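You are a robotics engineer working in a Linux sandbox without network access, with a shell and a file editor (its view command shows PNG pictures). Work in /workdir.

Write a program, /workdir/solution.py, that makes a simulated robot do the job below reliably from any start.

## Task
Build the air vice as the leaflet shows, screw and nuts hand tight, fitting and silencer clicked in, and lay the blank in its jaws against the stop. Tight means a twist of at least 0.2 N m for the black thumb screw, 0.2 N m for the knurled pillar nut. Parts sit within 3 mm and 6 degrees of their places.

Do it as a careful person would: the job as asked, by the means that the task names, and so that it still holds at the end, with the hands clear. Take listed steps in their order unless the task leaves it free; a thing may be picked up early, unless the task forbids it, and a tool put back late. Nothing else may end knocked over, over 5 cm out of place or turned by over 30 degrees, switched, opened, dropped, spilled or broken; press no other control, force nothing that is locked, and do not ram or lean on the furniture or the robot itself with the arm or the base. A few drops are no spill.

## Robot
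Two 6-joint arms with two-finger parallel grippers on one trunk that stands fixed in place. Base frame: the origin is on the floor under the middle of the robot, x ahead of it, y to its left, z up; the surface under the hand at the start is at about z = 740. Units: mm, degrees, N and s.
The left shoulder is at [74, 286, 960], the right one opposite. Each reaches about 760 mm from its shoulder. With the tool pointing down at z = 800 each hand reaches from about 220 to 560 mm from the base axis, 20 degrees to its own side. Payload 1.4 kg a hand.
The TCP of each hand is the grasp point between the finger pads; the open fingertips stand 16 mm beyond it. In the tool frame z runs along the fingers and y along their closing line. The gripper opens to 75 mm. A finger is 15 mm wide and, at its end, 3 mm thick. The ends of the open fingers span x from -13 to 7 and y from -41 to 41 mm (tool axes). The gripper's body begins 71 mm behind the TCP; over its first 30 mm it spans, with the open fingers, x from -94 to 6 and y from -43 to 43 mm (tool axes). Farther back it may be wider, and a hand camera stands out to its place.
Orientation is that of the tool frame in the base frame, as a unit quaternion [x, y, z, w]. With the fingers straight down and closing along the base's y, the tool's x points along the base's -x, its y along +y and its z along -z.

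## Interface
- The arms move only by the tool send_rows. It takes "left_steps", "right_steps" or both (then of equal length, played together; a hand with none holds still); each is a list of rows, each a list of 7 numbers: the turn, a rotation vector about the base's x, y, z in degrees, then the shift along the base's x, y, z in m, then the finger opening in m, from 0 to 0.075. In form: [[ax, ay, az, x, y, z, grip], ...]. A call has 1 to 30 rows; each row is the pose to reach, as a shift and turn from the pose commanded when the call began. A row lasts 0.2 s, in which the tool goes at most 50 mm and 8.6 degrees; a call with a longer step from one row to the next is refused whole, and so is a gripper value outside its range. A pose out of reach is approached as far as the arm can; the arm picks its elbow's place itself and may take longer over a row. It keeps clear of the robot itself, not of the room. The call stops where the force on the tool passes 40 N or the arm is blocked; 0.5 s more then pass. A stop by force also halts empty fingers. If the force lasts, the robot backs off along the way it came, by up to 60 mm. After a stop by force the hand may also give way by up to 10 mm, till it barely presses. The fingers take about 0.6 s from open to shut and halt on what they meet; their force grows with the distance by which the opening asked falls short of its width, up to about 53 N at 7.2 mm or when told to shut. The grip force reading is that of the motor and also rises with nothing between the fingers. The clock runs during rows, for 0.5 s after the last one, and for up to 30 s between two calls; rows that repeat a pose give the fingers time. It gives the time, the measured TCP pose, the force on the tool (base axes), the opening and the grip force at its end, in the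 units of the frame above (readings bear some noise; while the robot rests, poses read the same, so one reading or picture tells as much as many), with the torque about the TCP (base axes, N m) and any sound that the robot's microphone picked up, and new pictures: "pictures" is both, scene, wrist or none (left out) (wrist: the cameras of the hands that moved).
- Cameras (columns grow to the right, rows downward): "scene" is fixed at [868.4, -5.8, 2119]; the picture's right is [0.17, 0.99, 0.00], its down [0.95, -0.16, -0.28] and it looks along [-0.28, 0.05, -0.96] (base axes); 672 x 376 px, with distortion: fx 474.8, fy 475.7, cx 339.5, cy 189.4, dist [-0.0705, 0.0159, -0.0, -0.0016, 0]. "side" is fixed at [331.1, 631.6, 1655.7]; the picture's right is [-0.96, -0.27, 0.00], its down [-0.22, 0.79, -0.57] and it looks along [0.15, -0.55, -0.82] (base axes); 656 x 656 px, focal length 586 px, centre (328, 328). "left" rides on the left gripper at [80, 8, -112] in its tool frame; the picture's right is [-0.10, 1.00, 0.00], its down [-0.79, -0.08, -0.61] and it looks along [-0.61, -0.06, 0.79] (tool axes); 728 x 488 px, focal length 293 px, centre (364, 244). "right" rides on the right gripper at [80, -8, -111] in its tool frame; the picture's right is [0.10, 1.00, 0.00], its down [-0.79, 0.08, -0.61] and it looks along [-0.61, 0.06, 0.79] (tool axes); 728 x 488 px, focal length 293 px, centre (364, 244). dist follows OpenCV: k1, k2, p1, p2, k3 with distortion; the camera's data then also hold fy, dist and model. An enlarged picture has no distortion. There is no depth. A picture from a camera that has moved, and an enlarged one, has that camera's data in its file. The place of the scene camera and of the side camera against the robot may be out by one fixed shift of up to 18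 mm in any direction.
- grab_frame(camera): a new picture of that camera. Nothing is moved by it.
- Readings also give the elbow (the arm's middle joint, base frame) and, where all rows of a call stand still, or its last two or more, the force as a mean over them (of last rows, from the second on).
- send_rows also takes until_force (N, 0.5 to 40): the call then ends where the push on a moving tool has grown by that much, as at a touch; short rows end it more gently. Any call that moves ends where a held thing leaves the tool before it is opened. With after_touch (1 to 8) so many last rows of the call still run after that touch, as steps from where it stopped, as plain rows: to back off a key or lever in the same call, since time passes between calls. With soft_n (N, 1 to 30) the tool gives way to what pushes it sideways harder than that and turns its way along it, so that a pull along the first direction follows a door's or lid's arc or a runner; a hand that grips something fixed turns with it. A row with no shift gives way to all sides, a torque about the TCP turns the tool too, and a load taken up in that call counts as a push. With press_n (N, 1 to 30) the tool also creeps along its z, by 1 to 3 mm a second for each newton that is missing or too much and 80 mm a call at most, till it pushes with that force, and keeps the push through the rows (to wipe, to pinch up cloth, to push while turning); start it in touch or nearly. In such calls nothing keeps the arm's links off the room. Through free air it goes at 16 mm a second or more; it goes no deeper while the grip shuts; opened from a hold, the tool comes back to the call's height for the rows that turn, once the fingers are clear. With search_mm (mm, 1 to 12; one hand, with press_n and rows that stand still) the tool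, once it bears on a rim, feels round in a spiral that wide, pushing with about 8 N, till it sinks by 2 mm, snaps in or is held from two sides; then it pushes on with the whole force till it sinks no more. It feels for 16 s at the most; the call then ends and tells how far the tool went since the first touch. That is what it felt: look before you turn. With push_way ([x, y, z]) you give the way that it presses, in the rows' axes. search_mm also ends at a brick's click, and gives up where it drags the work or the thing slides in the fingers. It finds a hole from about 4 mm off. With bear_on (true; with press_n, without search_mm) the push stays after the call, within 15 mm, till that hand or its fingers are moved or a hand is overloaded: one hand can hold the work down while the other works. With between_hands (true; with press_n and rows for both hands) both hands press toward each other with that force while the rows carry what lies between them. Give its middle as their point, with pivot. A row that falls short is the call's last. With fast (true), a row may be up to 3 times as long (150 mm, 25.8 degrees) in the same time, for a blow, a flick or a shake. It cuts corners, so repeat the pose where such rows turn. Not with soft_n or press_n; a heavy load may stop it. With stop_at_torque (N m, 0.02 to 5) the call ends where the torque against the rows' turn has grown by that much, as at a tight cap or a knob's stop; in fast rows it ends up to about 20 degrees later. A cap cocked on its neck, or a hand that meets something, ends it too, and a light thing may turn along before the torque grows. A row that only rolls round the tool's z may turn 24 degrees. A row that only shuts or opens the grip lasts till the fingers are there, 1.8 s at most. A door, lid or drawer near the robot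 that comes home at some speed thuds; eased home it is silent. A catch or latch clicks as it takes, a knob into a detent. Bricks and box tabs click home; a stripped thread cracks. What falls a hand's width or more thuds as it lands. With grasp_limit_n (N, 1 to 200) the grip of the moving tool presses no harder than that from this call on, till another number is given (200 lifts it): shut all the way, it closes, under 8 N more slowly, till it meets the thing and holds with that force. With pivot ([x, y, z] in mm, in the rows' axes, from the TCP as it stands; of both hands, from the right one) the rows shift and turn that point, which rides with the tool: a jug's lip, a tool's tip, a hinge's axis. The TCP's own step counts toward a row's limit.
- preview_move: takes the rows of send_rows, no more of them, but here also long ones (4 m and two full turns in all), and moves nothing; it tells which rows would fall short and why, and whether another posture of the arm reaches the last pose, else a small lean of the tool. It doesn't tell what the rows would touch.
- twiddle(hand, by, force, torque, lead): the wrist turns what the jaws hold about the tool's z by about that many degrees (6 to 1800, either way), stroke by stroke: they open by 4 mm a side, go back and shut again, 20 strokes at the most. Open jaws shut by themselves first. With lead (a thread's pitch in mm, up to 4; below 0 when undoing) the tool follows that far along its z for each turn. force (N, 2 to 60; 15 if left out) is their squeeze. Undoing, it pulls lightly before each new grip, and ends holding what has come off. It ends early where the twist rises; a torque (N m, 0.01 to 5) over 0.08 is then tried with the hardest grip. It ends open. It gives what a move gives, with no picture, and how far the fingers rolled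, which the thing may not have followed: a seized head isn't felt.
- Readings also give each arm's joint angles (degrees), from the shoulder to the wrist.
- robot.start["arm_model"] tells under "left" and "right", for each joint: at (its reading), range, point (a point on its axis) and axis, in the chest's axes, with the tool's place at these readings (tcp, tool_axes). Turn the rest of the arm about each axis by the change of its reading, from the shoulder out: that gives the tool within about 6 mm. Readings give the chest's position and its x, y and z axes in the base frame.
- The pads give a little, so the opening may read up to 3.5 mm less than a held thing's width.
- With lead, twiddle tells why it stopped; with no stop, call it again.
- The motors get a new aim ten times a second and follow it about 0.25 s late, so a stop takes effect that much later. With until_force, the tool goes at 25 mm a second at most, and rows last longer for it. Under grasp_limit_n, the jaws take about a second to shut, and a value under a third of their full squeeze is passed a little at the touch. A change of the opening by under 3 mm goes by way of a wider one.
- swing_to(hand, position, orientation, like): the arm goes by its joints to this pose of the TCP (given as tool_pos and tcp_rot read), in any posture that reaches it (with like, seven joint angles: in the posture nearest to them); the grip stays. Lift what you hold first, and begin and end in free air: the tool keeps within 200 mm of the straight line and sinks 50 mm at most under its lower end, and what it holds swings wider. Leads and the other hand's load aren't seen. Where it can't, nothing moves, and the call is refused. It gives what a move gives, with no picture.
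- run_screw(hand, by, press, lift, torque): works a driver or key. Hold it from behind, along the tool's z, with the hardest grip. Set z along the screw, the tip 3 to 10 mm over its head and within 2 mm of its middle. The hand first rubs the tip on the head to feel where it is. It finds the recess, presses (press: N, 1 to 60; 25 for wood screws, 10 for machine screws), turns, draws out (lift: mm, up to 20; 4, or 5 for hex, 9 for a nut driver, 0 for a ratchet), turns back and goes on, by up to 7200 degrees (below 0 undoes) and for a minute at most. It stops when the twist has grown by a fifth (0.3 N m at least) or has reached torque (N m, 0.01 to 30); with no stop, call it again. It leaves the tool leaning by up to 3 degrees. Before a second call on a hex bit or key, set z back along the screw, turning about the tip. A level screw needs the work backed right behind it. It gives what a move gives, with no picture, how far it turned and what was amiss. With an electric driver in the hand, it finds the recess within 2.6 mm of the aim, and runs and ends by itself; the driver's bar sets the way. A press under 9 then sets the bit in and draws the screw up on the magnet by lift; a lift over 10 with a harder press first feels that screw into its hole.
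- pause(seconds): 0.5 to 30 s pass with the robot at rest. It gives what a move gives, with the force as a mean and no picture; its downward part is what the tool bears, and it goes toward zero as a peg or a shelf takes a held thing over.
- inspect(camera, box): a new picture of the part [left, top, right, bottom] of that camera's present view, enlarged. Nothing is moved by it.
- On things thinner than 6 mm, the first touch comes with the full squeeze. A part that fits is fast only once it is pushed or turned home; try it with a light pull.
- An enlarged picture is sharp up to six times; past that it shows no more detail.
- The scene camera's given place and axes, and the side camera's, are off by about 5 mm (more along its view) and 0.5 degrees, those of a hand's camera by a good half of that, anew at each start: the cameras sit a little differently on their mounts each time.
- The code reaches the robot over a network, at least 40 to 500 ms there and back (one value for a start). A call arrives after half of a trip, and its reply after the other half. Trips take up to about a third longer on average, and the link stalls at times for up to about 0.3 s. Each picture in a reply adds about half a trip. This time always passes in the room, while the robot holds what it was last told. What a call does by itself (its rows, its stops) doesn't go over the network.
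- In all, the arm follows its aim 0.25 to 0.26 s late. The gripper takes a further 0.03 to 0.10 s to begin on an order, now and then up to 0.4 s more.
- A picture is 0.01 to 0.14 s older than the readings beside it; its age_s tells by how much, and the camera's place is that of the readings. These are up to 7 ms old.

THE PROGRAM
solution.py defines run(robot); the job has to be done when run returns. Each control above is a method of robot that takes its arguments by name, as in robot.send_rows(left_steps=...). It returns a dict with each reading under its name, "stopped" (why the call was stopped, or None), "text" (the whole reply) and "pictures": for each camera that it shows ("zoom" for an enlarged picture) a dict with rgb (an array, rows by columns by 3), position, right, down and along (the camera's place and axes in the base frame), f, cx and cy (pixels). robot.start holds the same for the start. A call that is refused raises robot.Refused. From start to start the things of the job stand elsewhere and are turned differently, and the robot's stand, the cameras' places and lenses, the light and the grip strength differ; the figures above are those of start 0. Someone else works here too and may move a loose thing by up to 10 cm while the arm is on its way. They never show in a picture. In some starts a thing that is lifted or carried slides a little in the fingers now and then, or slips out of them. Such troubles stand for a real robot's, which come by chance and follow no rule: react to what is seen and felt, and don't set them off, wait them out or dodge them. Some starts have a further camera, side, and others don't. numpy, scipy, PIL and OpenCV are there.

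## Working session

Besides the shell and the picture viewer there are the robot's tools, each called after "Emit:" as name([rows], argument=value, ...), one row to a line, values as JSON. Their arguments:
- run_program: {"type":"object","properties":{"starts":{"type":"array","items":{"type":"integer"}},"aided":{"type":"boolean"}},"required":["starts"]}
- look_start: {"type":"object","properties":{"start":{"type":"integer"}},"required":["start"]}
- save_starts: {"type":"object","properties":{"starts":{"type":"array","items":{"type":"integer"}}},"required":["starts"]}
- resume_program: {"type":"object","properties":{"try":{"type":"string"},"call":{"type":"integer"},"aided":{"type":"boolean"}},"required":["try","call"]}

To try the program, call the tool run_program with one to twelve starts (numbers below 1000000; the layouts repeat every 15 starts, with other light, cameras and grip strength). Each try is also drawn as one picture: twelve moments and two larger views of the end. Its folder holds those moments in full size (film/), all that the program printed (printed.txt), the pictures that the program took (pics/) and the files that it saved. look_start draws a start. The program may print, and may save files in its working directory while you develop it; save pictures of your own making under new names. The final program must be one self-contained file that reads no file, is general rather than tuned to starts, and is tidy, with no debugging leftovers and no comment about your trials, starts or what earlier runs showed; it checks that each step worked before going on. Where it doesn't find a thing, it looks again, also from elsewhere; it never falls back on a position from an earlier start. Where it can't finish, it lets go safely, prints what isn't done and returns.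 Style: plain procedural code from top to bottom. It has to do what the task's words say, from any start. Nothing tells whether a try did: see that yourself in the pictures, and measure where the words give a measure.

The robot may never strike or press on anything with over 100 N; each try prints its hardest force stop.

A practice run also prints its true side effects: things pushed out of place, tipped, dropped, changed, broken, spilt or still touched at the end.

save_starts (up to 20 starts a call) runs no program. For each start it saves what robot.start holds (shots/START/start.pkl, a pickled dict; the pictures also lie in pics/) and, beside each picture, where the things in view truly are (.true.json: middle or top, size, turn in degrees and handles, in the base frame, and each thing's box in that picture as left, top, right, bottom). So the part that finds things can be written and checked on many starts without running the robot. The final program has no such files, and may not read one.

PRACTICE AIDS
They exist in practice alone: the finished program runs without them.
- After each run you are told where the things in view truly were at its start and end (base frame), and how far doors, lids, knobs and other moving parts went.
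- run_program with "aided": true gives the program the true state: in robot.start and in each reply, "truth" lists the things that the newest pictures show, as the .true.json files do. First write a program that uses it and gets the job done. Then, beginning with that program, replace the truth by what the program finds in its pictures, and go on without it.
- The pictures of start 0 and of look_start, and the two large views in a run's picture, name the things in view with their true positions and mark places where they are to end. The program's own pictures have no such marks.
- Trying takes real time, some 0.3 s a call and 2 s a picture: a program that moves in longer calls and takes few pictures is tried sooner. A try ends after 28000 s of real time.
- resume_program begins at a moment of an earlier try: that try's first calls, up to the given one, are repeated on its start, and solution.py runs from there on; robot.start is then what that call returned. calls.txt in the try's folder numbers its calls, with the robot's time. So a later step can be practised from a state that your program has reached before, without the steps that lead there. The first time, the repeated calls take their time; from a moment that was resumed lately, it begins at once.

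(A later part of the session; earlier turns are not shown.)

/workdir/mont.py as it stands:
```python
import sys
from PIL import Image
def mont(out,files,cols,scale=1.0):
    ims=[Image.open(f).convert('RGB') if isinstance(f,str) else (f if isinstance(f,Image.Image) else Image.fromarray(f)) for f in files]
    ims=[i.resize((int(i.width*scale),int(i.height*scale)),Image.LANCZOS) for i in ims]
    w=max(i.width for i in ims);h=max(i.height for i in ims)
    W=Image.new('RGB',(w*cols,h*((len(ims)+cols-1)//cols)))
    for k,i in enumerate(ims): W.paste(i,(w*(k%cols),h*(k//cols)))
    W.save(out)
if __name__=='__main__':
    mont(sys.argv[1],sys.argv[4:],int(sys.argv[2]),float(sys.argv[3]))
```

View /workdir/v/a.png

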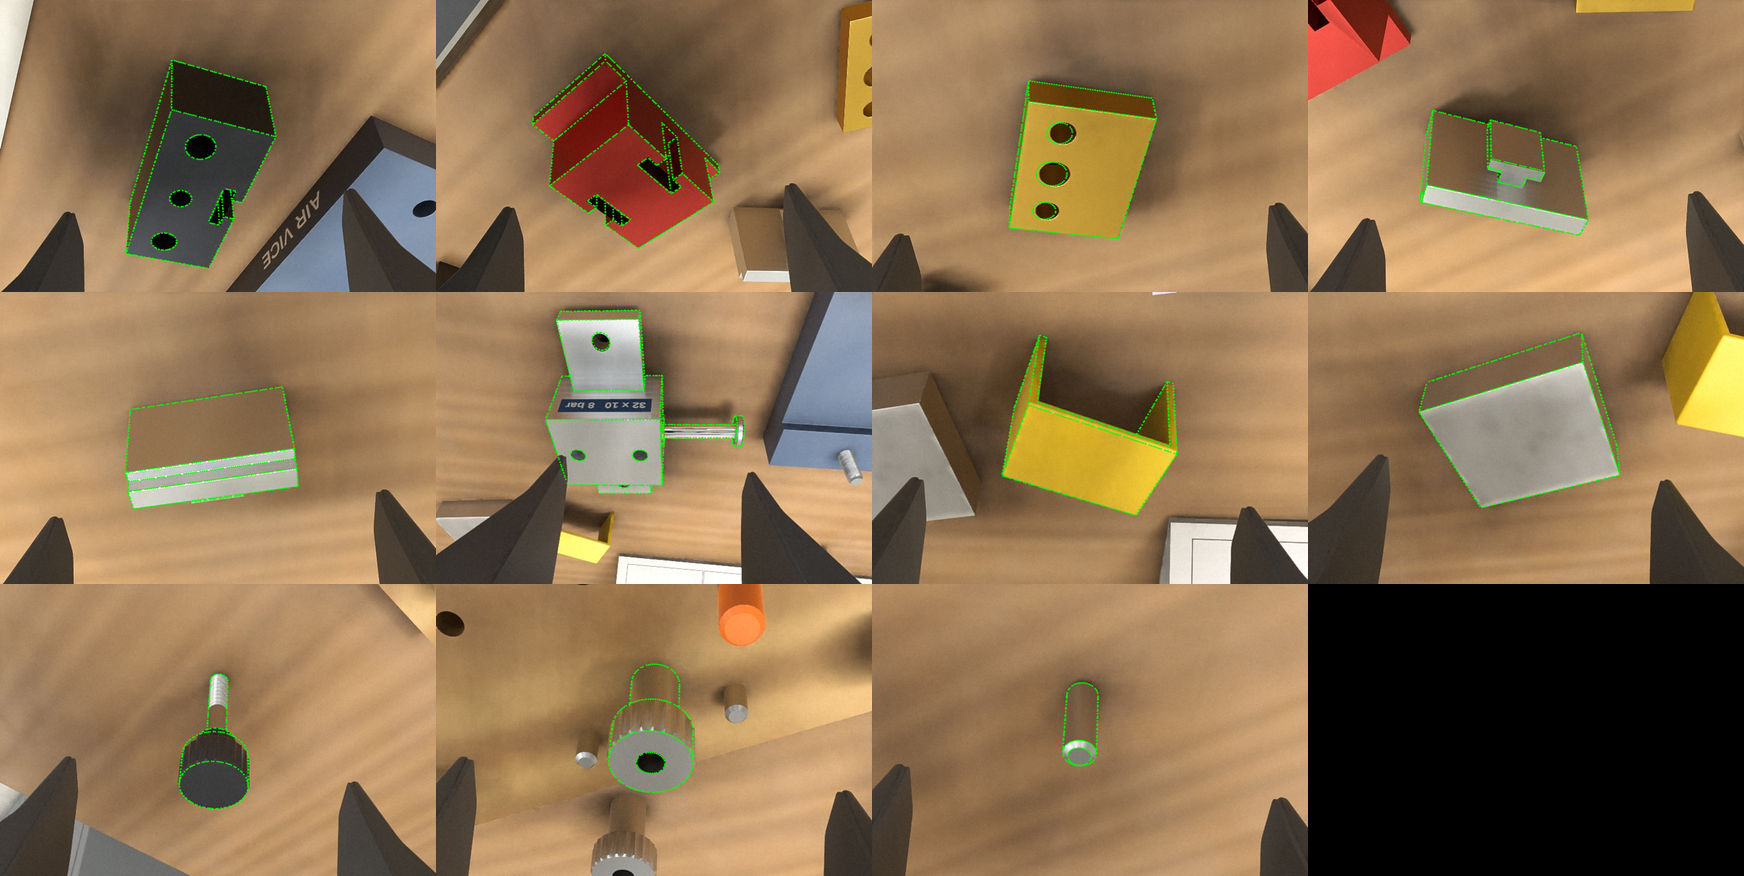

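```bash
cd /workdir && ls -la dev && wc -l dev/*.py && cat dev/s1_geom.py
```

```text
total 75560
drwxr-xr-x 3 agent agent     4096 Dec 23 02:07 .
drwxr-xr-x 8 agent agent     4096 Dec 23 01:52 ..
-rw-r--r-- 1 agent agent 77295198 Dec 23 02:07 O.pkl
drwxr-xr-x 2 agent agent     4096 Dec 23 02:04 __pycache__
-rw-r--r-- 1 agent agent     1007 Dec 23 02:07 d1.py
-rw-r--r-- 1 agent agent      449 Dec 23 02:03 exp.py
-rw-r--r-- 1 agent agent     2048 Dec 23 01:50 kin.py
-rw-r--r-- 1 agent agent      650 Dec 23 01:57 ortho.py
-rw-r--r-- 1 agent agent      121 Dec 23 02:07 plib.py
-rw-r--r-- 1 agent agent     1198 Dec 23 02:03 plot.py
-rw-r--r-- 1 agent agent     4170 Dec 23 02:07 pmodels.py
-rw-r--r-- 1 agent agent      796 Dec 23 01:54 reach.py
-rw-r--r-- 1 agent agent     6648 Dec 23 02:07 s1_geom.py
-rw-r--r-- 1 agent agent    13719 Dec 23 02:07 s3_vision.py
-rw-r--r-- 1 agent agent     3255 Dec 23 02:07 tools.py
   16 dev/d1.py
   10 dev/exp.py
   52 dev/kin.py
   13 dev/ortho.py
    1 dev/plib.py
   17 dev/plot.py
   58 dev/pmodels.py
   17 dev/reach.py
  197 dev/s1_geom.py
  254 dev/s3_vision.py
   47 dev/tools.py
  682 total
"""Builds the air vice of the leaflet and lays the blank in its jaws.

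Lengths are in mm. Poses are 4 x 4 matrices. A small motion ("twist") is a shift followed by a
rotation vector in radians, about a given pivot.
"""
import itertools
import time

import cv2
import numpy as np
from scipy.spatial import ConvexHull
from scipy.spatial.transform import Rotation

TABLE = 740.0
UP = np.array([0.0, 0.0, 1.0])
DOWN = np.diag([-1.0, 1.0, -1.0])


# ---------------------------------------------------------------- poses

def rot(vector):
    return cv2.Rodrigues(np.asarray(vector, float))[0]


def rotvec(R):
    return Rotation.from_matrix(R).as_rotvec()


def rx(degrees):
    return rot([np.radians(degrees), 0, 0])


def ry(degrees):
    return rot([0, np.radians(degrees), 0])


def rz(degrees):
    return rot([0, 0, np.radians(degrees)])


def pose(R=None, p=(0, 0, 0)):
    T = np.eye(4)
    if R is not None:
        T[:3, :3] = R
    T[:3, 3] = p
    return T


def inv(T):
    return pose(T[:3, :3].T, -T[:3, :3].T @ T[:3, 3])


def apply(T, points):
    return np.asarray(points, float) @ T[:3, :3].T + T[:3, 3]


def shifted(T, by):
    return pose(T[:3, :3], T[:3, 3] + by)


def about(R, pivot):
    return pose(R, pivot - R @ pivot)


def twist_pose(twist, pivot):
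    return shifted(about(rot(twist[3:]), pivot), twist[:3])


def pose_twist(X, pivot):
    return np.r_[apply(X, pivot) - pivot, rotvec(X[:3, :3])]


def unit(v):
    return v / (np.linalg.norm(v, axis=-1, keepdims=True) + 1e-12)


def wrap(degrees):
    return (degrees + 180) % 360 - 180


def lean(T):
    """Degrees between a pose's z and the vertical."""
    return np.degrees(np.arccos(np.clip(T[2, 2], -1, 1)))


def heading(T):
    return np.degrees(np.arctan2(T[1, 0], T[0, 0]))


def turn_onto(a, b):
    """The least rotation that takes direction a to direction b."""
    axis = np.cross(a, b)
    return rot(unit(axis) * np.arctan2(np.linalg.norm(axis), np.dot(a, b)))


def spread(mm, degrees, R=np.eye(3)):
    """Covariance of a twist, from standard deviations along and about the axes of R."""
    C = np.zeros((6, 6))
    C[:3, :3] = R @ np.diag(np.square(np.broadcast_to(mm, 3))) @ R.T
    C[3:, 3:] = R @ np.diag(np.square(np.radians(np.broadcast_to(degrees, 3)))) @ R.T
    return C


def lever(by):
    """Carries a twist over to a pivot that lies `by` farther on."""
    A = np.eye(6)
    A[:3, 3:] = np.cross(by, np.eye(3))
    return A


# ---------------------------------------------------------------- shapes

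def hull_planes(points):
    """The outward planes of a convex piece, padded to a fixed number."""
    planes = np.unique(ConvexHull(points).equations.round(4), axis=0)
    return planes[np.arange(14) % len(planes)]


def line_points(a, b, step):
    a, b = np.asarray(a, float), np.asarray(b, float)
    count = int(np.linalg.norm(b - a) / step + 1.37)
    return a + np.outer((np.arange(count) + 0.5) / count, b - a), np.tile(unit(b - a), (count, 1))


def ring_points(F, radius, z, count):
    a = (np.arange(count) + 0.5) * 2 * np.pi / count
    points = np.c_[radius * np.cos(a), radius * np.sin(a), np.full(count, z)]
    return apply(F, points), np.c_[-np.sin(a), np.cos(a), 0 * a] @ F[:3, :3].T


def box_creases(boxes, step):
    """Points and directions along the sharp edges of a union of boxes."""
    found = []
    for box, axis, i, j in itertools.product(boxes, range(3), (0, 1), (0, 1)):
        u, v = (axis + 1) % 3, (axis + 2) % 3
        ends = np.zeros((2, 3))
        ends[:, axis], ends[:, u], ends[:, v] = box[axis], box[u, i], box[v, j]
        points, directions = line_points(*ends, step)
        filled = 0
        for su, sv in itertools.product((-0.02, 0.02), repeat=2):
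            probe = (points + su * np.eye(3)[u] + sv * np.eye(3)[v])[:, None]
            filled += ((probe > boxes[:, :, 0]) & (probe < boxes[:, :, 1])).all(2).any(1)
        found.append((points[filled % 2 == 1], directions[filled % 2 == 1]))
    return found


def shape(boxes=(), lathes=(), holes=(), lines=(), lumps=(), step=0.7):
    """A model for seeing a thing and for keeping clear of it.

    boxes: (x0, x1, y0, y1, z0, z1); lathes: (frame, [(radius, z), ...]); holes: rims as
    (x, y, z, radius); lines: pairs of points; lumps: convex point sets that show no edges.
    """
    boxes = np.array(boxes, float).reshape(-1, 3, 2)
    edges = box_creases(boxes, step) + [line_points(a, b, step) for a, b in lines]
    pieces = [np.array(list(itertools.product(*box))) for box in boxes]
    pieces += [np.array(lump, float) for lump in lumps]
    cones = []
    for F, profile in lathes:
        edges += [ring_points(F, r, z, int(r * 9 + 4.37)) for r, z in profile]
        for (r0, z0), (r1, z1) in zip(profile, profile[1:]):
            if z1 > z0:
                pieces.append(np.vstack([ring_points(F, r0, z0, 12)[0], ring_points(F, r1, z1, 12)[0]]))
            if z1 > z0 + 2:
                cones.append((F, r0, z0, r1, z1))
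    edges += [ring_points(pose(p=(x, y, 0)), r, z, int(r * 9 + 4.37)) for x, y, z, r in holes]
    edges.append((np.zeros((0, 3)), np.zeros((0, 3))))
    corners = np.vstack(pieces)
    middle = (corners.min(0) + corners.max(0)) / 2
    return dict(points=np.vstack([e[0] for e in edges]), directions=np.vstack([e[1] for e in edges]),
                gaps=np.concatenate([np.full(len(e[0]), step if np.ptp(e[1], axis=0).max() < 0.1 else 0.7)
                                     for e in edges if len(e[0])] + [[]]),
                cones=cones, pieces=pieces, planes=np.array([hull_planes(p) for p in pieces]),
                centres=np.array([p.mean(0) for p in pieces]),
                radii=np.array([np.linalg.norm(p - p.mean(0), axis=1).max() for p in pieces]),
                corners=corners, middle=middle, radius=np.linalg.norm(corners - middle, axis=1).max())


def upright(x, y, profile):
    return pose(p=(x, y, 0)), profile


def drum(radius, z0, z1, x=0):
    return np.vstack([ring_points(pose(p=(x, 0, 0)), radius, z, 12)[0] for z in (z0, z1)])


def block(x0, x1, y0, y1, z0, z1):
    return list(itertools.product((x0, x1), (y0, y1), (z0, z1)))


def t_slot(face, way, half, top, floor, neck, pocket):
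    """The boxes around a T slot that goes in from x = face; neck and pocket are (depth, half width)."""
    x0, x1, x2 = face, face + way * neck[0], face + way * pocket[0]
    boxes = [(*sorted((x0, x2)), -half, half, 0, floor)]
    for side in (-1, 1):
        boxes.append((*sorted((x0, x1)), *sorted((side * neck[1], side * half)), floor, top))
        boxes.append((*sorted((x1, x2)), *sorted((side * pocket[1], side * half)), floor, top))
    return boxes
```

```bash
cd /workdir && cat dev/s3_vision.py dev/pmodels.py dev/tools.py dev/plib.py dev/d1.py
```

```text
# ---------------------------------------------------------------- fitting shapes to pictures

def make_view(picture, correction=np.eye(4)):
    """A picture with its camera's pose in the map."""
    u, _, vt = np.linalg.svd(np.column_stack([picture["right"], picture["down"], picture["along"]]))
    image = np.ascontiguousarray(picture["rgb"])
    f, cx, cy = picture["f"], picture["cx"] - 0.5, picture["cy"] - 0.5
    if picture.get("dist") is not None:
        lens = np.array([[f, 0, cx], [0, picture.get("fy", f), cy], [0, 0, 1]])
        plain = np.array([[f, 0, cx], [0, f, cy], [0, 0, 1]])
        image = cv2.undistort(image, lens, np.asarray(picture["dist"], float), None, plain)
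    read = pose(u @ vt, picture["position"])
    return dict(read=read, T=correction @ read, f=f, c=np.array([cx, cy]), image=image,
                size=np.array(image.shape[1::-1]), cache={})


def project(view, points):
    local = apply(inv(view["T"]), points)
    return local[..., :2] / np.maximum(local[..., 2:], 1) * view["f"] + view["c"], local[..., 2]


def sight(view, pixel):
    return unit(view["T"][:3, :3] @ np.r_[(pixel - view["c"]) / view["f"], 1])


def on_level(view, pixel, z):
    ray = sight(view, pixel)
    return view["T"][:3, 3] + ray * (z - view["T"][2, 3]) / min(ray[2], -0.02)


def middle(thing):
    return apply(thing["T"], SHAPES[thing["kind"]]["middle"])


def halved(view, level):
    """The picture, halved so many times."""
    if level == 0:
        return view["image"]
    if level not in view["cache"]:
        view["cache"][level] = cv2.pyrDown(halved(view, level - 1).astype(np.float32))
    return view["cache"][level]


def outline(thing, eye):
    """A thing's sharp edges and its round flanks as seen from eye: points, directions, spacing."""
    model = SHAPES[thing["kind"]]
    points, directions = [model["points"]], [model["directions"]]
    eye = apply(inv(thing["T"]), eye)
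    for F, r0, z0, r1, z1 in model["cones"]:
        x, y, z = (eye - F[:3, 3]) @ F[:3, :3]
        cosine = (r0 + (r1 - r0) * (z - z0) / (z1 - z0)) / (np.hypot(x, y) + 1e-6)
        for side in (-1, 1) if abs(cosine) < 0.9 else ():
            a = np.arctan2(y, x) + side * np.arccos(cosine)
            ends = apply(F, [[r * np.cos(a), r * np.sin(a), h] for r, h in ((r0, z0), (r1, z1))])
            flank, along = line_points(*ends, 0.7)
            points.append(flank)
            directions.append(along)
    points = np.vstack(points)
    gaps = np.r_[model["gaps"], np.full(len(points) - len(model["gaps"]), 0.7)]
    return apply(thing["T"], points), np.vstack(directions) @ thing["T"][:3, :3].T, gaps


def hidden(points, eye, solids):
    """Which points the solids hide from eye."""
    covered = np.zeros(len(points), bool)
    length = np.linalg.norm(points - eye, axis=1)
    rays = (points - eye) / length[:, None]
    for solid in solids:
        model, grown = SHAPES[solid["kind"]], solid.get("grown", -0.05)
        to = middle(solid) - eye
        near = np.flatnonzero((to @ to - (rays @ to) ** 2 < (model["radius"] + 3) ** 2) & ~covered)
        if not len(near):
            continue
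        start, ways = apply(inv(solid["T"]), eye), rays[near] @ solid["T"][:3, :3]
        to = model["centres"] - start
        i, k = np.nonzero((to * to).sum(1) - (ways @ to.T) ** 2 < (model["radii"] + 2) ** 2)
        outside = (model["planes"][..., :3] @ start + model["planes"][..., 3] - grown)[k]
        slope = np.einsum("npc,nc->np", model["planes"][k, :, :3], ways[i])
        cut = -outside / np.where(np.abs(slope) < 1e-9, 1e-9, slope)
        enter = np.where(slope <= -1e-9, cut, 0).max(1, initial=0)
        leave = np.where(slope > -1e-9, cut, 1e9).min(1, initial=1e9)
        covered[near[i[enter < np.minimum(leave, length[near[i]])]]] = True
    return covered


def visible_edges(view, things, blockers, pixels=4.0, most=500):
    """Edge points of the things that the view should show: points, directions, the things' doubts."""
    eye = view["T"][:3, 3]
    parts = [outline(thing, eye) for thing in things]
    points, directions, gaps = (np.concatenate(column) for column in zip(*parts))
    doubts = np.concatenate([np.full(len(p[0]), t.get("doubt", 0) if len(things) > 1 else 0)
                             for p, t in zip(parts, things)])
    at, depth = project(view, points)
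    share = np.linalg.norm(project(view, points + directions * gaps[:, None])[0] - at, axis=1) / pixels
    share = np.minimum(share, 1) * ((depth > 20) & (at > 3).all(1) & (at < view["size"] - 4).all(1))
    share *= min(1, 2 * most / (share.sum() + 1e-9))
    keep = np.flatnonzero(np.arange(len(share)) * 0.618034 % 1 < share)
    keep = keep[~hidden(points[keep], eye, list(things) + list(blockers))]
    return points[keep], directions[keep], doubts[keep]


def edge_normals(view, points, directions):
    at = project(view, points)[0]
    along = unit(project(view, points + 0.05 * directions)[0] - at)
    return at, along[:, ::-1] * [-1, 1]


def edges_across(view, at, normals, reach):
    """For each pixel, the offsets and strengths (0 to 1) of the sharp steps along its normal."""
    level = int(np.clip(np.log2(reach / 5), 0, 3))
    scale = 2 ** level
    steps = np.arange(-int(reach / scale) - 5, int(reach / scale) + 6)
    grid = at[:, None] / scale + steps[:, None] * normals[:, None]
    image = halved(view, level)
    rows = [cv2.remap(image, (grid + side * (normals[:, ::-1] * [1, -1])[:, None]).astype(np.float32), None,
                      cv2.INTER_LINEAR, borderMode=cv2.BORDER_REPLICATE).astype(np.float32)
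            for side in (-1.8, -0.6, 0.6, 1.8)]
    kernel = np.array([[0.10, 0.08, -0.25, -0.55, 0, 0.55, 0.25, -0.08, -0.10]], np.float32)
    step = np.linalg.norm(cv2.filter2D(sum(rows) / 4, -1, kernel), axis=2)[:, 3:-3]
    slant = np.linalg.norm(cv2.blur(rows[3] + rows[2] - rows[1] - rows[0], (3, 1)), axis=2)[:, 4:-4] / 4
    before, here, after = step[:, :-2], step[:, 1:-1], step[:, 2:]
    peak = (here > before) & (here >= after)
    offsets = steps[4:-4] + np.where(peak, (after - before) / (2 * (2 * here - before - after) + 1e-6), 0)
    grain = view_grain(view) / scale ** 0.7 + 0.8
    power = (here / (grain + 1.2 * slant)) ** 3
    strength = peak * power / (1 + power) * (here > 0.3 * cv2.dilate(here, np.ones((1, 9), np.uint8)))
    return offsets * scale, strength * (0.7 + 0.3 * here / (here + 6 * grain))


def view_grain(view):
    if "grain" not in view["cache"]:
        rows = view["image"][::6].astype(np.float32)
        view["cache"]["grain"] = 0.9 * np.median(np.linalg.norm(rows[:, 2:] - rows[:, :-2], axis=2))
    return view["cache"]["grain"]


def moved(things, X):
    return [dict(thing, T=X @ thing["T"]) for thing in things]


def fit(things, views, blockers, prior, pivot, reach, start=np.eye(4), most=500):
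    """Finds the motion X of the things, taken as one body, that lays their edges on the pictures'.

    prior is X's covariance about pivot, reach how far off (mm) start may be. Gives X, what the
    pictures alone know of it, the share of the edges that were found and their number.
    """
    X, stiffness = start, np.linalg.inv(prior)
    scales = [view["f"] / np.linalg.norm(apply(X, pivot) - view["T"][:3, 3]) for view in views]
    stages = int(np.clip(np.ceil(np.log2(reach * max(scales) / 2)), 1, 5))
    for stage in range(stages + 1):
        if stage in (0, stages - 1):
            seen = [visible_edges(view, moved(things, X), blockers, most=most) for view in views]
            seen_at = X
        data = []
        for view, scale, (points, directions, doubts) in zip(views, scales, seen):
            if len(points) > 3:
                since = X @ inv(seen_at)
                width = 2.0 if stage == stages else max(reach * scale / 2 ** stage, 2.5)
                at, normals = edge_normals(view, apply(since, points), directions @ since[:3, :3].T)
                slack = doubts * view["f"] / project(view, points)[1]
                data.append((view, apply(inv(seen_at), points), at, normals, np.hypot(width / 2, slack), slack,
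                             *edges_across(view, at, normals, width + min(2 * slack.max(), 5))))
        for _ in range(4):
            known, pull, found, count = np.zeros((6, 6)), np.zeros(6), 0.0, 0
            for view, points, at, normals, width, slack, offsets, strength in data:
                points = apply(X, points)
                now, depth = project(view, points)
                miss = offsets - ((now - at) * normals).sum(1)[:, None]
                weights = strength * np.exp(-0.5 * (miss / width[:, None]) ** 2)
                total = weights.sum(1)
                error = (weights ** 2 * miss).sum(1) / ((weights ** 2).sum(1) + 1e-12)
                push = np.c_[normals * view["f"], -((now - view["c"]) * normals).sum(1)] / depth[:, None]
                push = push @ view["T"][:3, :3].T
                J = np.c_[push, np.cross(points - apply(X, pivot), push)]
                trust = total ** 2 / (total ** 2 + 0.08) / (0.6 + 12 * slack ** 2)
                known += J.T @ (J * trust[:, None])
                pull += J.T @ (trust * error)
                found += np.minimum(weights.max(1) * 1.4, 1).sum()
                count += len(points)
            twist = np.linalg.solve(known + stiffness, pull - stiffness @ pose_twist(X, pivot))
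            X = twist_pose(twist, apply(X, pivot)) @ X
    return dict(X=X, known=known, support=found / max(count, 1), count=count)


def edge_maps(view, level):
    """Eight maps (0 to 255) of how clearly an edge of each direction runs close by each pixel."""
    if ("edges", level) not in view["cache"]:
        image = halved(view, level).astype(np.float32)
        image = cv2.GaussianBlur(image, (0, 0), 0.7) - 0.9 * cv2.GaussianBlur(image, (0, 0), 2.2)
        gx, gy = cv2.Sobel(image, -1, 1, 0), cv2.Sobel(image, -1, 0, 1)
        xx, yy, xy = (cv2.transform(g, np.ones((1, 3))) for g in (gx * gx, gy * gy, gx * gy))
        energy = np.hypot(xx - yy, 2 * xy) + 1e-6
        clear = energy / (energy + (3.2 * view_grain(view) / 1.6 ** level + 7) ** 2)
        clear *= energy > 0.25 * cv2.dilate(energy, np.ones((5, 5), np.uint8))
        cosine, sine = (xx - yy) / energy, 2 * xy / energy
        maps = []
        for angle in np.arange(8) * np.pi / 4:
            match = np.clip((cosine * float(np.cos(angle)) + sine * float(np.sin(angle)) - 0.55) * 3, 0, 1)
            near = cv2.GaussianBlur(cv2.dilate(match * clear, np.ones((3, 3), np.uint8)), (0, 0), 1.0)
            maps.append(np.clip(near - 0.6 * cv2.blur(near, (21, 21)), 0, 1) * 255)
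        view["cache"]["edges", level] = np.array(maps, np.uint8)
    return view["cache"]["edges", level]


def slide(maps, channels, at, reach):
    """Mean of the maps under a set of pixels, for each shift of the set up to reach."""
    total = np.zeros((2 * reach + 1, 2 * reach + 1), np.uint16)
    height, width = maps.shape[1:]
    for channel, (u, v) in zip(channels, np.rint(at).astype(int).tolist()):
        u0, u1, v0, v1 = max(u - reach, 0), min(u + reach + 1, width), max(v - reach, 0), min(v + reach + 1, height)
        if u0 < u1 and v0 < v1:
            total[v0 - v + reach:v1 - v + reach, u0 - u + reach:u1 - u + reach] += maps[channel, v0:v1, u0:u1]
    return total / np.float32(255 * max(len(at), 1))


def edge_scores(view, points, directions, level, reach):
    """How well the edge points match the picture for each shift (in pixels of that level)."""
    stride = len(points) // 200 + 1
    at, normals = edge_normals(view, points[::stride], directions[::stride])
    channels = np.rint(np.arctan2(normals[:, 1], normals[:, 0]) * 8 / np.pi).astype(int) % 8
    return slide(edge_maps(view, level), channels, at / 2 ** level, reach)


def search(things, views, blockers, prior, pivot, tries, level=1):
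    """Like fit, where the prior is too wide for it: tries poses from the prior in the first view."""
    view, random = views[0], np.random.default_rng(1)
    points, directions, _ = visible_edges(view, things, blockers, 4.0, 200)
    if len(points) < 8:
        return dict(X=np.eye(4), known=np.zeros((6, 6)), support=0.0, count=0)
    centre = points[np.linalg.norm(points - np.median(points, axis=0), axis=1).argmin()]
    home, depth = project(view, centre)
    H = np.array([project(view, apply(twist_pose(1e-3 * e, pivot), centre))[0] - home for e in np.eye(6)]).T * 1e3
    in_picture = H @ prior @ H.T
    gain = prior @ H.T @ np.linalg.inv(in_picture)
    reach = int(min(3.2 * np.sqrt(np.linalg.eigvalsh(in_picture).max()), 220) / 2 ** level) + 2
    shifts = (np.mgrid[-reach:reach + 1, -reach:reach + 1][::-1].transpose(1, 2, 0)) * 2 ** level
    unlikely = 0.004 * ((shifts @ np.linalg.inv(in_picture)) * shifts).sum(2)
    guesses = []
    for i in range(tries):
        twist = np.linalg.cholesky(prior) @ random.standard_normal(6) * (i > 0)
        twist -= gain @ H @ twist
        X = twist_pose(twist, pivot)
        scores = edge_scores(view, apply(X, points), directions @ X[:3, :3].T, level, reach) - unlikely
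        aim = project(view, apply(X, centre))[0] + shifts.reshape(-1, 2)[scores.argmax()]
        for _ in range(2):
            twist += gain @ (aim - project(view, apply(twist_pose(twist, pivot), centre))[0])
        guesses.append((scores.max(), twist_pose(twist, pivot)))
    guesses.sort(key=lambda guess: -guess[0])
    fits = [fit(things, views, blockers, prior, pivot, 5 * 2 ** level * depth / view["f"], X, 250)
            for _, X in guesses[:1 + tries // 12]]
    best = max(fits, key=lambda f: f["support"] * min(1, f["count"] / (0.6 * len(points))))
    return fit(things, views, blockers, prior, pivot, 3 * depth / view["f"], best["X"])
PM={}
def pm(**d):
    def w(f): PM[f.__name__]=(f,d); return f
    return w
@pm(L=135,W=65,H=22,r0=-16.4,ri=36.5,rh=27,hx=-116.4,hy=26,hr=5.5,cr=4.5,sx=-55,sy=37.8,p0=-15.5,p1=58,pw=35.5,s1=12,s2=92,y=52.5,sr=4,sr2=3,sh=47,sh1=46,pd=15,pr=3,pr2=2,ph=34,ph1=33)
def base(L,W,H,r0,ri,rh,hx,hy,hr,cr,sx,sy,p0,p1,pw,s1,s2,y,sr,sr2,sh,sh1,pd,pr,pr2,ph,ph1):
    c=[(p0,-pw,H),(p1,-pw,H),(p1,pw,H),(p0,pw,H)]
    return shape([(-L,L,-W,W,0,H),(r0,L,ri,W,H,rh),(r0,L,-W,-ri,H,rh)],
      [upright(x,s*y,[(sr,rh),(sr,sh1),(sr2,sh)]) for x in (s1,s2) for s in (-1,1)]+[upright(s1+d*pd,s*y,[(pr,rh),(pr,ph1),(pr2,ph)]) for d in (-1,1) for s in (-1,1)],
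      [(hx,hy,H,hr),(hx,-hy,H,hr),(hx,0,H,cr),(sx,sy,H,hr)],list(zip(c,c[1:]+c[:1])),step=2)
@pm(L=135,W=52.5,H=16,py=28,px=-112,pd=54,p5=115,hy=-28,hx=-112,hd=45,r1=5.5,r2=4.3,pr=3.5,pr2=2.5,ph=28,ph1=27)
def rack(L,W,H,py,px,pd,p5,hy,hx,hd,r1,r2,pr,pr2,ph,ph1):
    return shape([(-L,L,-W,W,0,H)],[upright(x,py,[(pr,H),(pr,ph1),(pr2,ph)]) for x in (px,px+pd,px+2*pd,px+3*pd,p5)],[(hx+i*hd,hy,H,r1 if i<3 else r2) for i in range(5)],step=2)
@pm(L=19,W=38,H=32,fl=10,nd=4.5,nw=4.75,pd=9.5,pw=9.75,hx=-5,hy=26,hr=5.4,cr=4.3)
def fixed(L,W,H,fl,nd,nw,pd,pw,hx,hy,hr,cr):
    return shape([(-L,L-pd,-W,W,0,H)]+t_slot(L,-1,W,H,fl,(nd,nw),(pd,pw)),holes=[(hx,hy,H,hr),(hx,-hy,H,hr),(hx,0,H,cr)])
@pm(L=20,W=25,H=32,F=36,fh=5,fl=10,nd=4.5,nw=4.75,pd=9.5,pw=9.75,fl2=10,nd2=4.5,nw2=4.75,pd2=9.5,pw2=9.75)
def slider(L,W,H,F,fh,fl,nd,nw,pd,pw,fl2,nd2,nw2,pd2,pw2):
    return shape([(-L+pd,L-pd2,-W,W,0,H),(-L,L,W,F,0,fh),(-L,L,-F,-W,0,fh)]+t_slot(-L,1,W,H,fl,(nd,nw),(pd,pw))+t_slot(L,-1,W,H,fl2,(nd2,nw2),(pd2,pw2)))
@pm(L=24,W=18,H=10,hy=8,hx=15,hr=3.6,cr=4.6)
def keeper(L,W,H,hy,hx,hr,cr):
    return shape([(-L,L,-W,W,0,H)],holes=[(hx,hy,H,hr),(-hx,hy,H,hr),(0,hy,H,cr)])
@pm(W=28,H=40,t=12,t1=8,sh=35,nd=5,nw=4.25,pd=9,pw=9.25,z0=10,z1=31)
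def soft(W,H,t,t1,sh,nd,nw,pd,pw,z0,z1):
    return shape([(0,t1,-W,W,0,H),(t1,t,-W,W,0,sh),(-nd,0,-nw,nw,z0,z1),(-pd,-nd,-pw,pw,z0,z1)])
@pm(L=30,W=25,H=42,e=20,E=63,z0=5,z1=15,hy=52.5,hr=4.5,px=18,pr=4.35,rz_=20,rr=4,b0=74,b1=78,br=9,gr=8,g1=31)
def cylinder(L,W,H,e,E,z0,z1,hy,hr,px,pr,rz_,rr,b0,b1,br,gr,g1):
    return shape([(-L,L,-W,W,0,H),(-e,e,W,E,z0,z1),(-e,e,-E,-W,z0,z1)],[(pose(ry(-90),(0,0,rz_)),[(gr,L),(gr,g1),(rr,g1),(rr,b0),(br,b0),(br,b1)])],[(0,hy,z1,hr),(0,-hy,z1,hr),(px,0,H,pr),(-px,0,H,pr)])
@pm(L=16.5,W=25.5,H=37,t=2.5,t2=2.5)
def guard(L,W,H,t,t2):
    return shape([(-L,L,-W,W,H-t2,H),(-L,L,W-t,W,0,H-t2),(-L,L,-W,t-W,0,H-t2)])
@pm(L=32,W=28,H=19)
def blank(L,W,H): return shape([(-L,L,-W,W,0,H)])
@pm(r=5,r2=3.5,c=1.5,H=30)
def dowel(r,r2,c,H): return shape(lathes=[upright(0,0,[(r2,0),(r,c),(r,H-c),(r2,H)])])
@pm(r=5,r2=3.5,c=1.5,H=66,o=52,r3=4,c2=1)
def pin(r,r2,c,H,o,r3,c2): return shape(lathes=[upright(0,0,[(r2,0),(r,c),(r,o),(r,H-c2),(r3,H)])])
@pm(r=8,R=12.7,h=23,H=37,b=4.3)
def nut(r,R,h,H,b): return shape(lathes=[upright(0,0,[(r,0),(r,h),(R,h),(R,H)])],holes=[(0,0,H,b),(0,0,0,b)])
@pm(r=9,H=20,b=4.3)
def spacer(r,H,b): return shape(lathes=[upright(0,0,[(r,0),(r,H)])],holes=[(0,0,H,b),(0,0,0,b)])
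@pm(r0=3,c=1,r=4,h1=42,r1=8,h2=50,R=13.2,H=66)
def screw(r0,c,r,h1,r1,h2,R,H): return shape(lathes=[upright(0,0,[(r0,0),(r,c),(r,h1),(r1,h1),(r1,h2),(R,h2),(R,H)])])
def hexa(a,z0,z1):
    lo,hi=(ring_points(np.eye(4),a/np.cos(np.pi/6),z,6)[0] for z in (z0,z1))
    return np.vstack([lo,hi]),list(zip(lo,hi))+list(zip(lo,np.roll(lo,1,0)))+list(zip(hi,np.roll(hi,1,0)))
@pm(r0=3,c=1,r=4,h1=8,a=7,h2=16,R=6.5,H=28,b=3)
def fitting(r0,c,r,h1,a,h2,R,H,b):
    l,e=hexa(a,h1,h2)
    return shape(lathes=[upright(0,0,[(r0,0),(r,c),(r,h1)]),upright(0,0,[(R,h2),(R,H)])],holes=[(0,0,H,b)],lumps=[l],lines=e)
@pm(r0=3,c=1,r=4,h1=8,a=7,h2=16,R=6,R2=4,H=32)
def silencer(r0,c,r,h1,a,h2,R,R2,H):
    l,e=hexa(a,h1,h2)
    return shape(lathes=[upright(0,0,[(r0,0),(r,c),(r,h1)]),upright(0,0,[(R,h2),(R2,H)])],lumps=[l],lines=e)
import json,os
if os.path.exists('/workdir/dev/dims.json'):
    for k,v in json.load(open('/workdir/dev/dims.json')).items(): PM[k][1].update({a:b for a,b in v.items() if a in PM[k][1]})
SHAPES={k:f(**d) for k,(f,d) in PM.items()}
import pickle,sys,glob,json
sys.path.insert(0,'/workdir')
from mont import mont
np.set_printoptions(precision=2,suppress=True,linewidth=200)
def overlay(view,things,blockers=(),im=None,col=(0,255,0),s=1):
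    if im is None: im=cv2.resize(view['image'],None,fx=s,fy=s,interpolation=cv2.INTER_CUBIC)
    P,_,_=visible_edges(view,things,blockers,4/s,5000)
    for u,v in (project(view,P)[0]+.5)*s-.5: cv2.circle(im,(int(round(u*8)),int(round(v*8))),6,col,-1,cv2.LINE_AA,3)
    return im
def truth(i):
    d={}
    for f in glob.glob(f'/workdir/shots/{i}/pics/*.true.json'):
        for t in json.load(open(f))['things']: d[(t['name'],tuple(t['centre']))]=t
    return [tthing(t) for t in d.values()]
KIND={'short dowel pin':'dowel','fixed jaw':'fixed','sliding jaw':'slider','keeper strip':'keeper','stepped soft jaw':'soft','air cylinder':'cylinder','rod guard':'guard','orange tipped stop pin':'pin','trial blank':'blank','black thumb screw':'screw','knurled pillar nut':'nut'}
def tthing(t):
    k=KIND[t['name']]; R=rz(t['yaw'])
    return dict(kind=k,T=pose(R,np.array(t['centre'])-R@SHAPES[k]['middle']),tilt=t['tilt'])
def fit_dims(kind,obs,fixed=(),rounds=5,sig=1.5):
    # obs: list of dict(views,T,blockers,prior)
    f,d=PM[kind]; names=[n for n in d if n not in fixed]; d0=dict(d)
    for rd in range(rounds):
        SHAPES[kind]=f(**d); S0=SHAPES[kind]
        pert=[f(**{**d,n:d[n]+1e-5}) for n in names]
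        n=len(names); A=np.zeros((n+6*len(obs),)*2); b=np.zeros(len(A)); rms=[]
        A[:n,:n]=np.eye(n)/sig**2; b[:n]=[(d0[k]-d[k])/sig**2 for k in names]
        for oi,o in enumerate(obs):
            sl=np.r_[np.arange(n),n+6*oi+np.arange(6)]; th=dict(kind=kind,T=o['T'])
            A[np.ix_(sl[n:],sl[n:])]+=np.linalg.inv(o.get('prior',spread(5,3)))
            for v in o['views']:
                eye=v['T'][:3,3]; SHAPES[kind]=S0; P,D,_=outline(th,eye); dP=[]
                for S in pert: SHAPES[kind]=S; dP.append((outline(th,eye)[0]-P)/1e-5)
                SHAPES[kind]=S0
                at,z=project(v,P); k=(z>20)&(at>5).all(1)&(at<v['size']-6).all(1)&~hidden(P,eye,[th]+o.get('blockers',[]))
                if k.sum()<5: continue
                P,D,z=P[k],D[k],z[k]; dP=np.array(dP)[:,k]; at,N=edge_normals(v,P,D)
                w=max(1.0,np.median(v['f']/z)*[1,.6,.35,.2,.1,.1,.1,.1][rd]); off,st=edges_across(v,at,N,min(2*w+1,9.9))
                W=st*np.exp(-.5*(off/w)**2); tot=W.sum(1); e=(W**2*off).sum(1)/((W**2).sum(1)+1e-12)
                push=(np.c_[N*v['f'],-((at-v['c'])*N).sum(1)]/z[:,None])@v['T'][:3,:3].T
                J=np.c_[(dP*push).sum(2).T,push,np.cross(P-o['T'][:3,3],push)]; tr=tot**2/(tot**2+.08)
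                A[np.ix_(sl,sl)]+=J.T@(J*tr[:,None]); b[sl]+=J.T@(tr*e); rms.append((np.sqrt((tr*e*e).sum()/tr.sum()),tr.mean()))
        x=np.linalg.solve(A,b)
        for i,k in enumerate(names): d[k]+=x[i]
        for oi,o in enumerate(obs): o['T']=twist_pose(x[n+6*oi:n+6*oi+6],o['T'][:3,3])@o['T']
    SHAPES[kind]=f(**d); sd=np.sqrt(np.diag(np.linalg.inv(A)))
    print(kind,' '.join('%s=%.2f%s'%(k,d[k],'(%.1f)'%s if s>.1 else '') for k,s in zip(names,sd)),'| rms,found',np.mean(rms,0))
def save_dims(): json.dump({k:v[1] for k,v in PM.items()},open('/workdir/dev/dims.json','w'))
for _f in ('s1_geom','pmodels','s3_vision','tools'): exec(compile(open('/workdir/dev/%s.py'%_f).read(),_f+'.py','exec'))
from plib import *
D=pickle.load(open('../runs/008_start2/D.pkl','rb')); TR=truth(2)
L=[('fixed',(260,-12)),('slide',(256,146)),('keeper',(300,241)),('soft',(342,168)),('soft2',(403,270)),('cyl',(435,-310)),('guard',(547,-370)),('blank',(566,-456)),('screw',(290,-616)),('nut',(300,-424)),('dowel',(401,-551))]
ims=[];O={}
for name,p in L:
    th=min(TR,key=lambda t:np.linalg.norm(middle(t)[:2]-p))
    for i,(h,r,full,z) in enumerate(D[name]):
        v=make_view(z); t0=time.time()
        res=[(search([t],[v],[],spread(8,3),middle(t),24,2),t) for t in (th,moved([th],about(rz(180),middle(th)))[0])]
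        f,t=max(res,key=lambda r:r[0]['support'])
        print(name,[round(float(r[0]['support']),2) for r in res],f['count'],pose_twist(f['X'],middle(t))*[1,1,1,57,57,57],round(time.time()-t0,2))
        t=moved([t],f['X'])[0]
        O.setdefault(t['kind'],[]).append(dict(views=[v],T=t['T']))
        if i==0: ims.append(overlay(v,[t]))
pickle.dump(O,open('O.pkl','wb'))
mont('../v/a.png',ims,4,.6)
```

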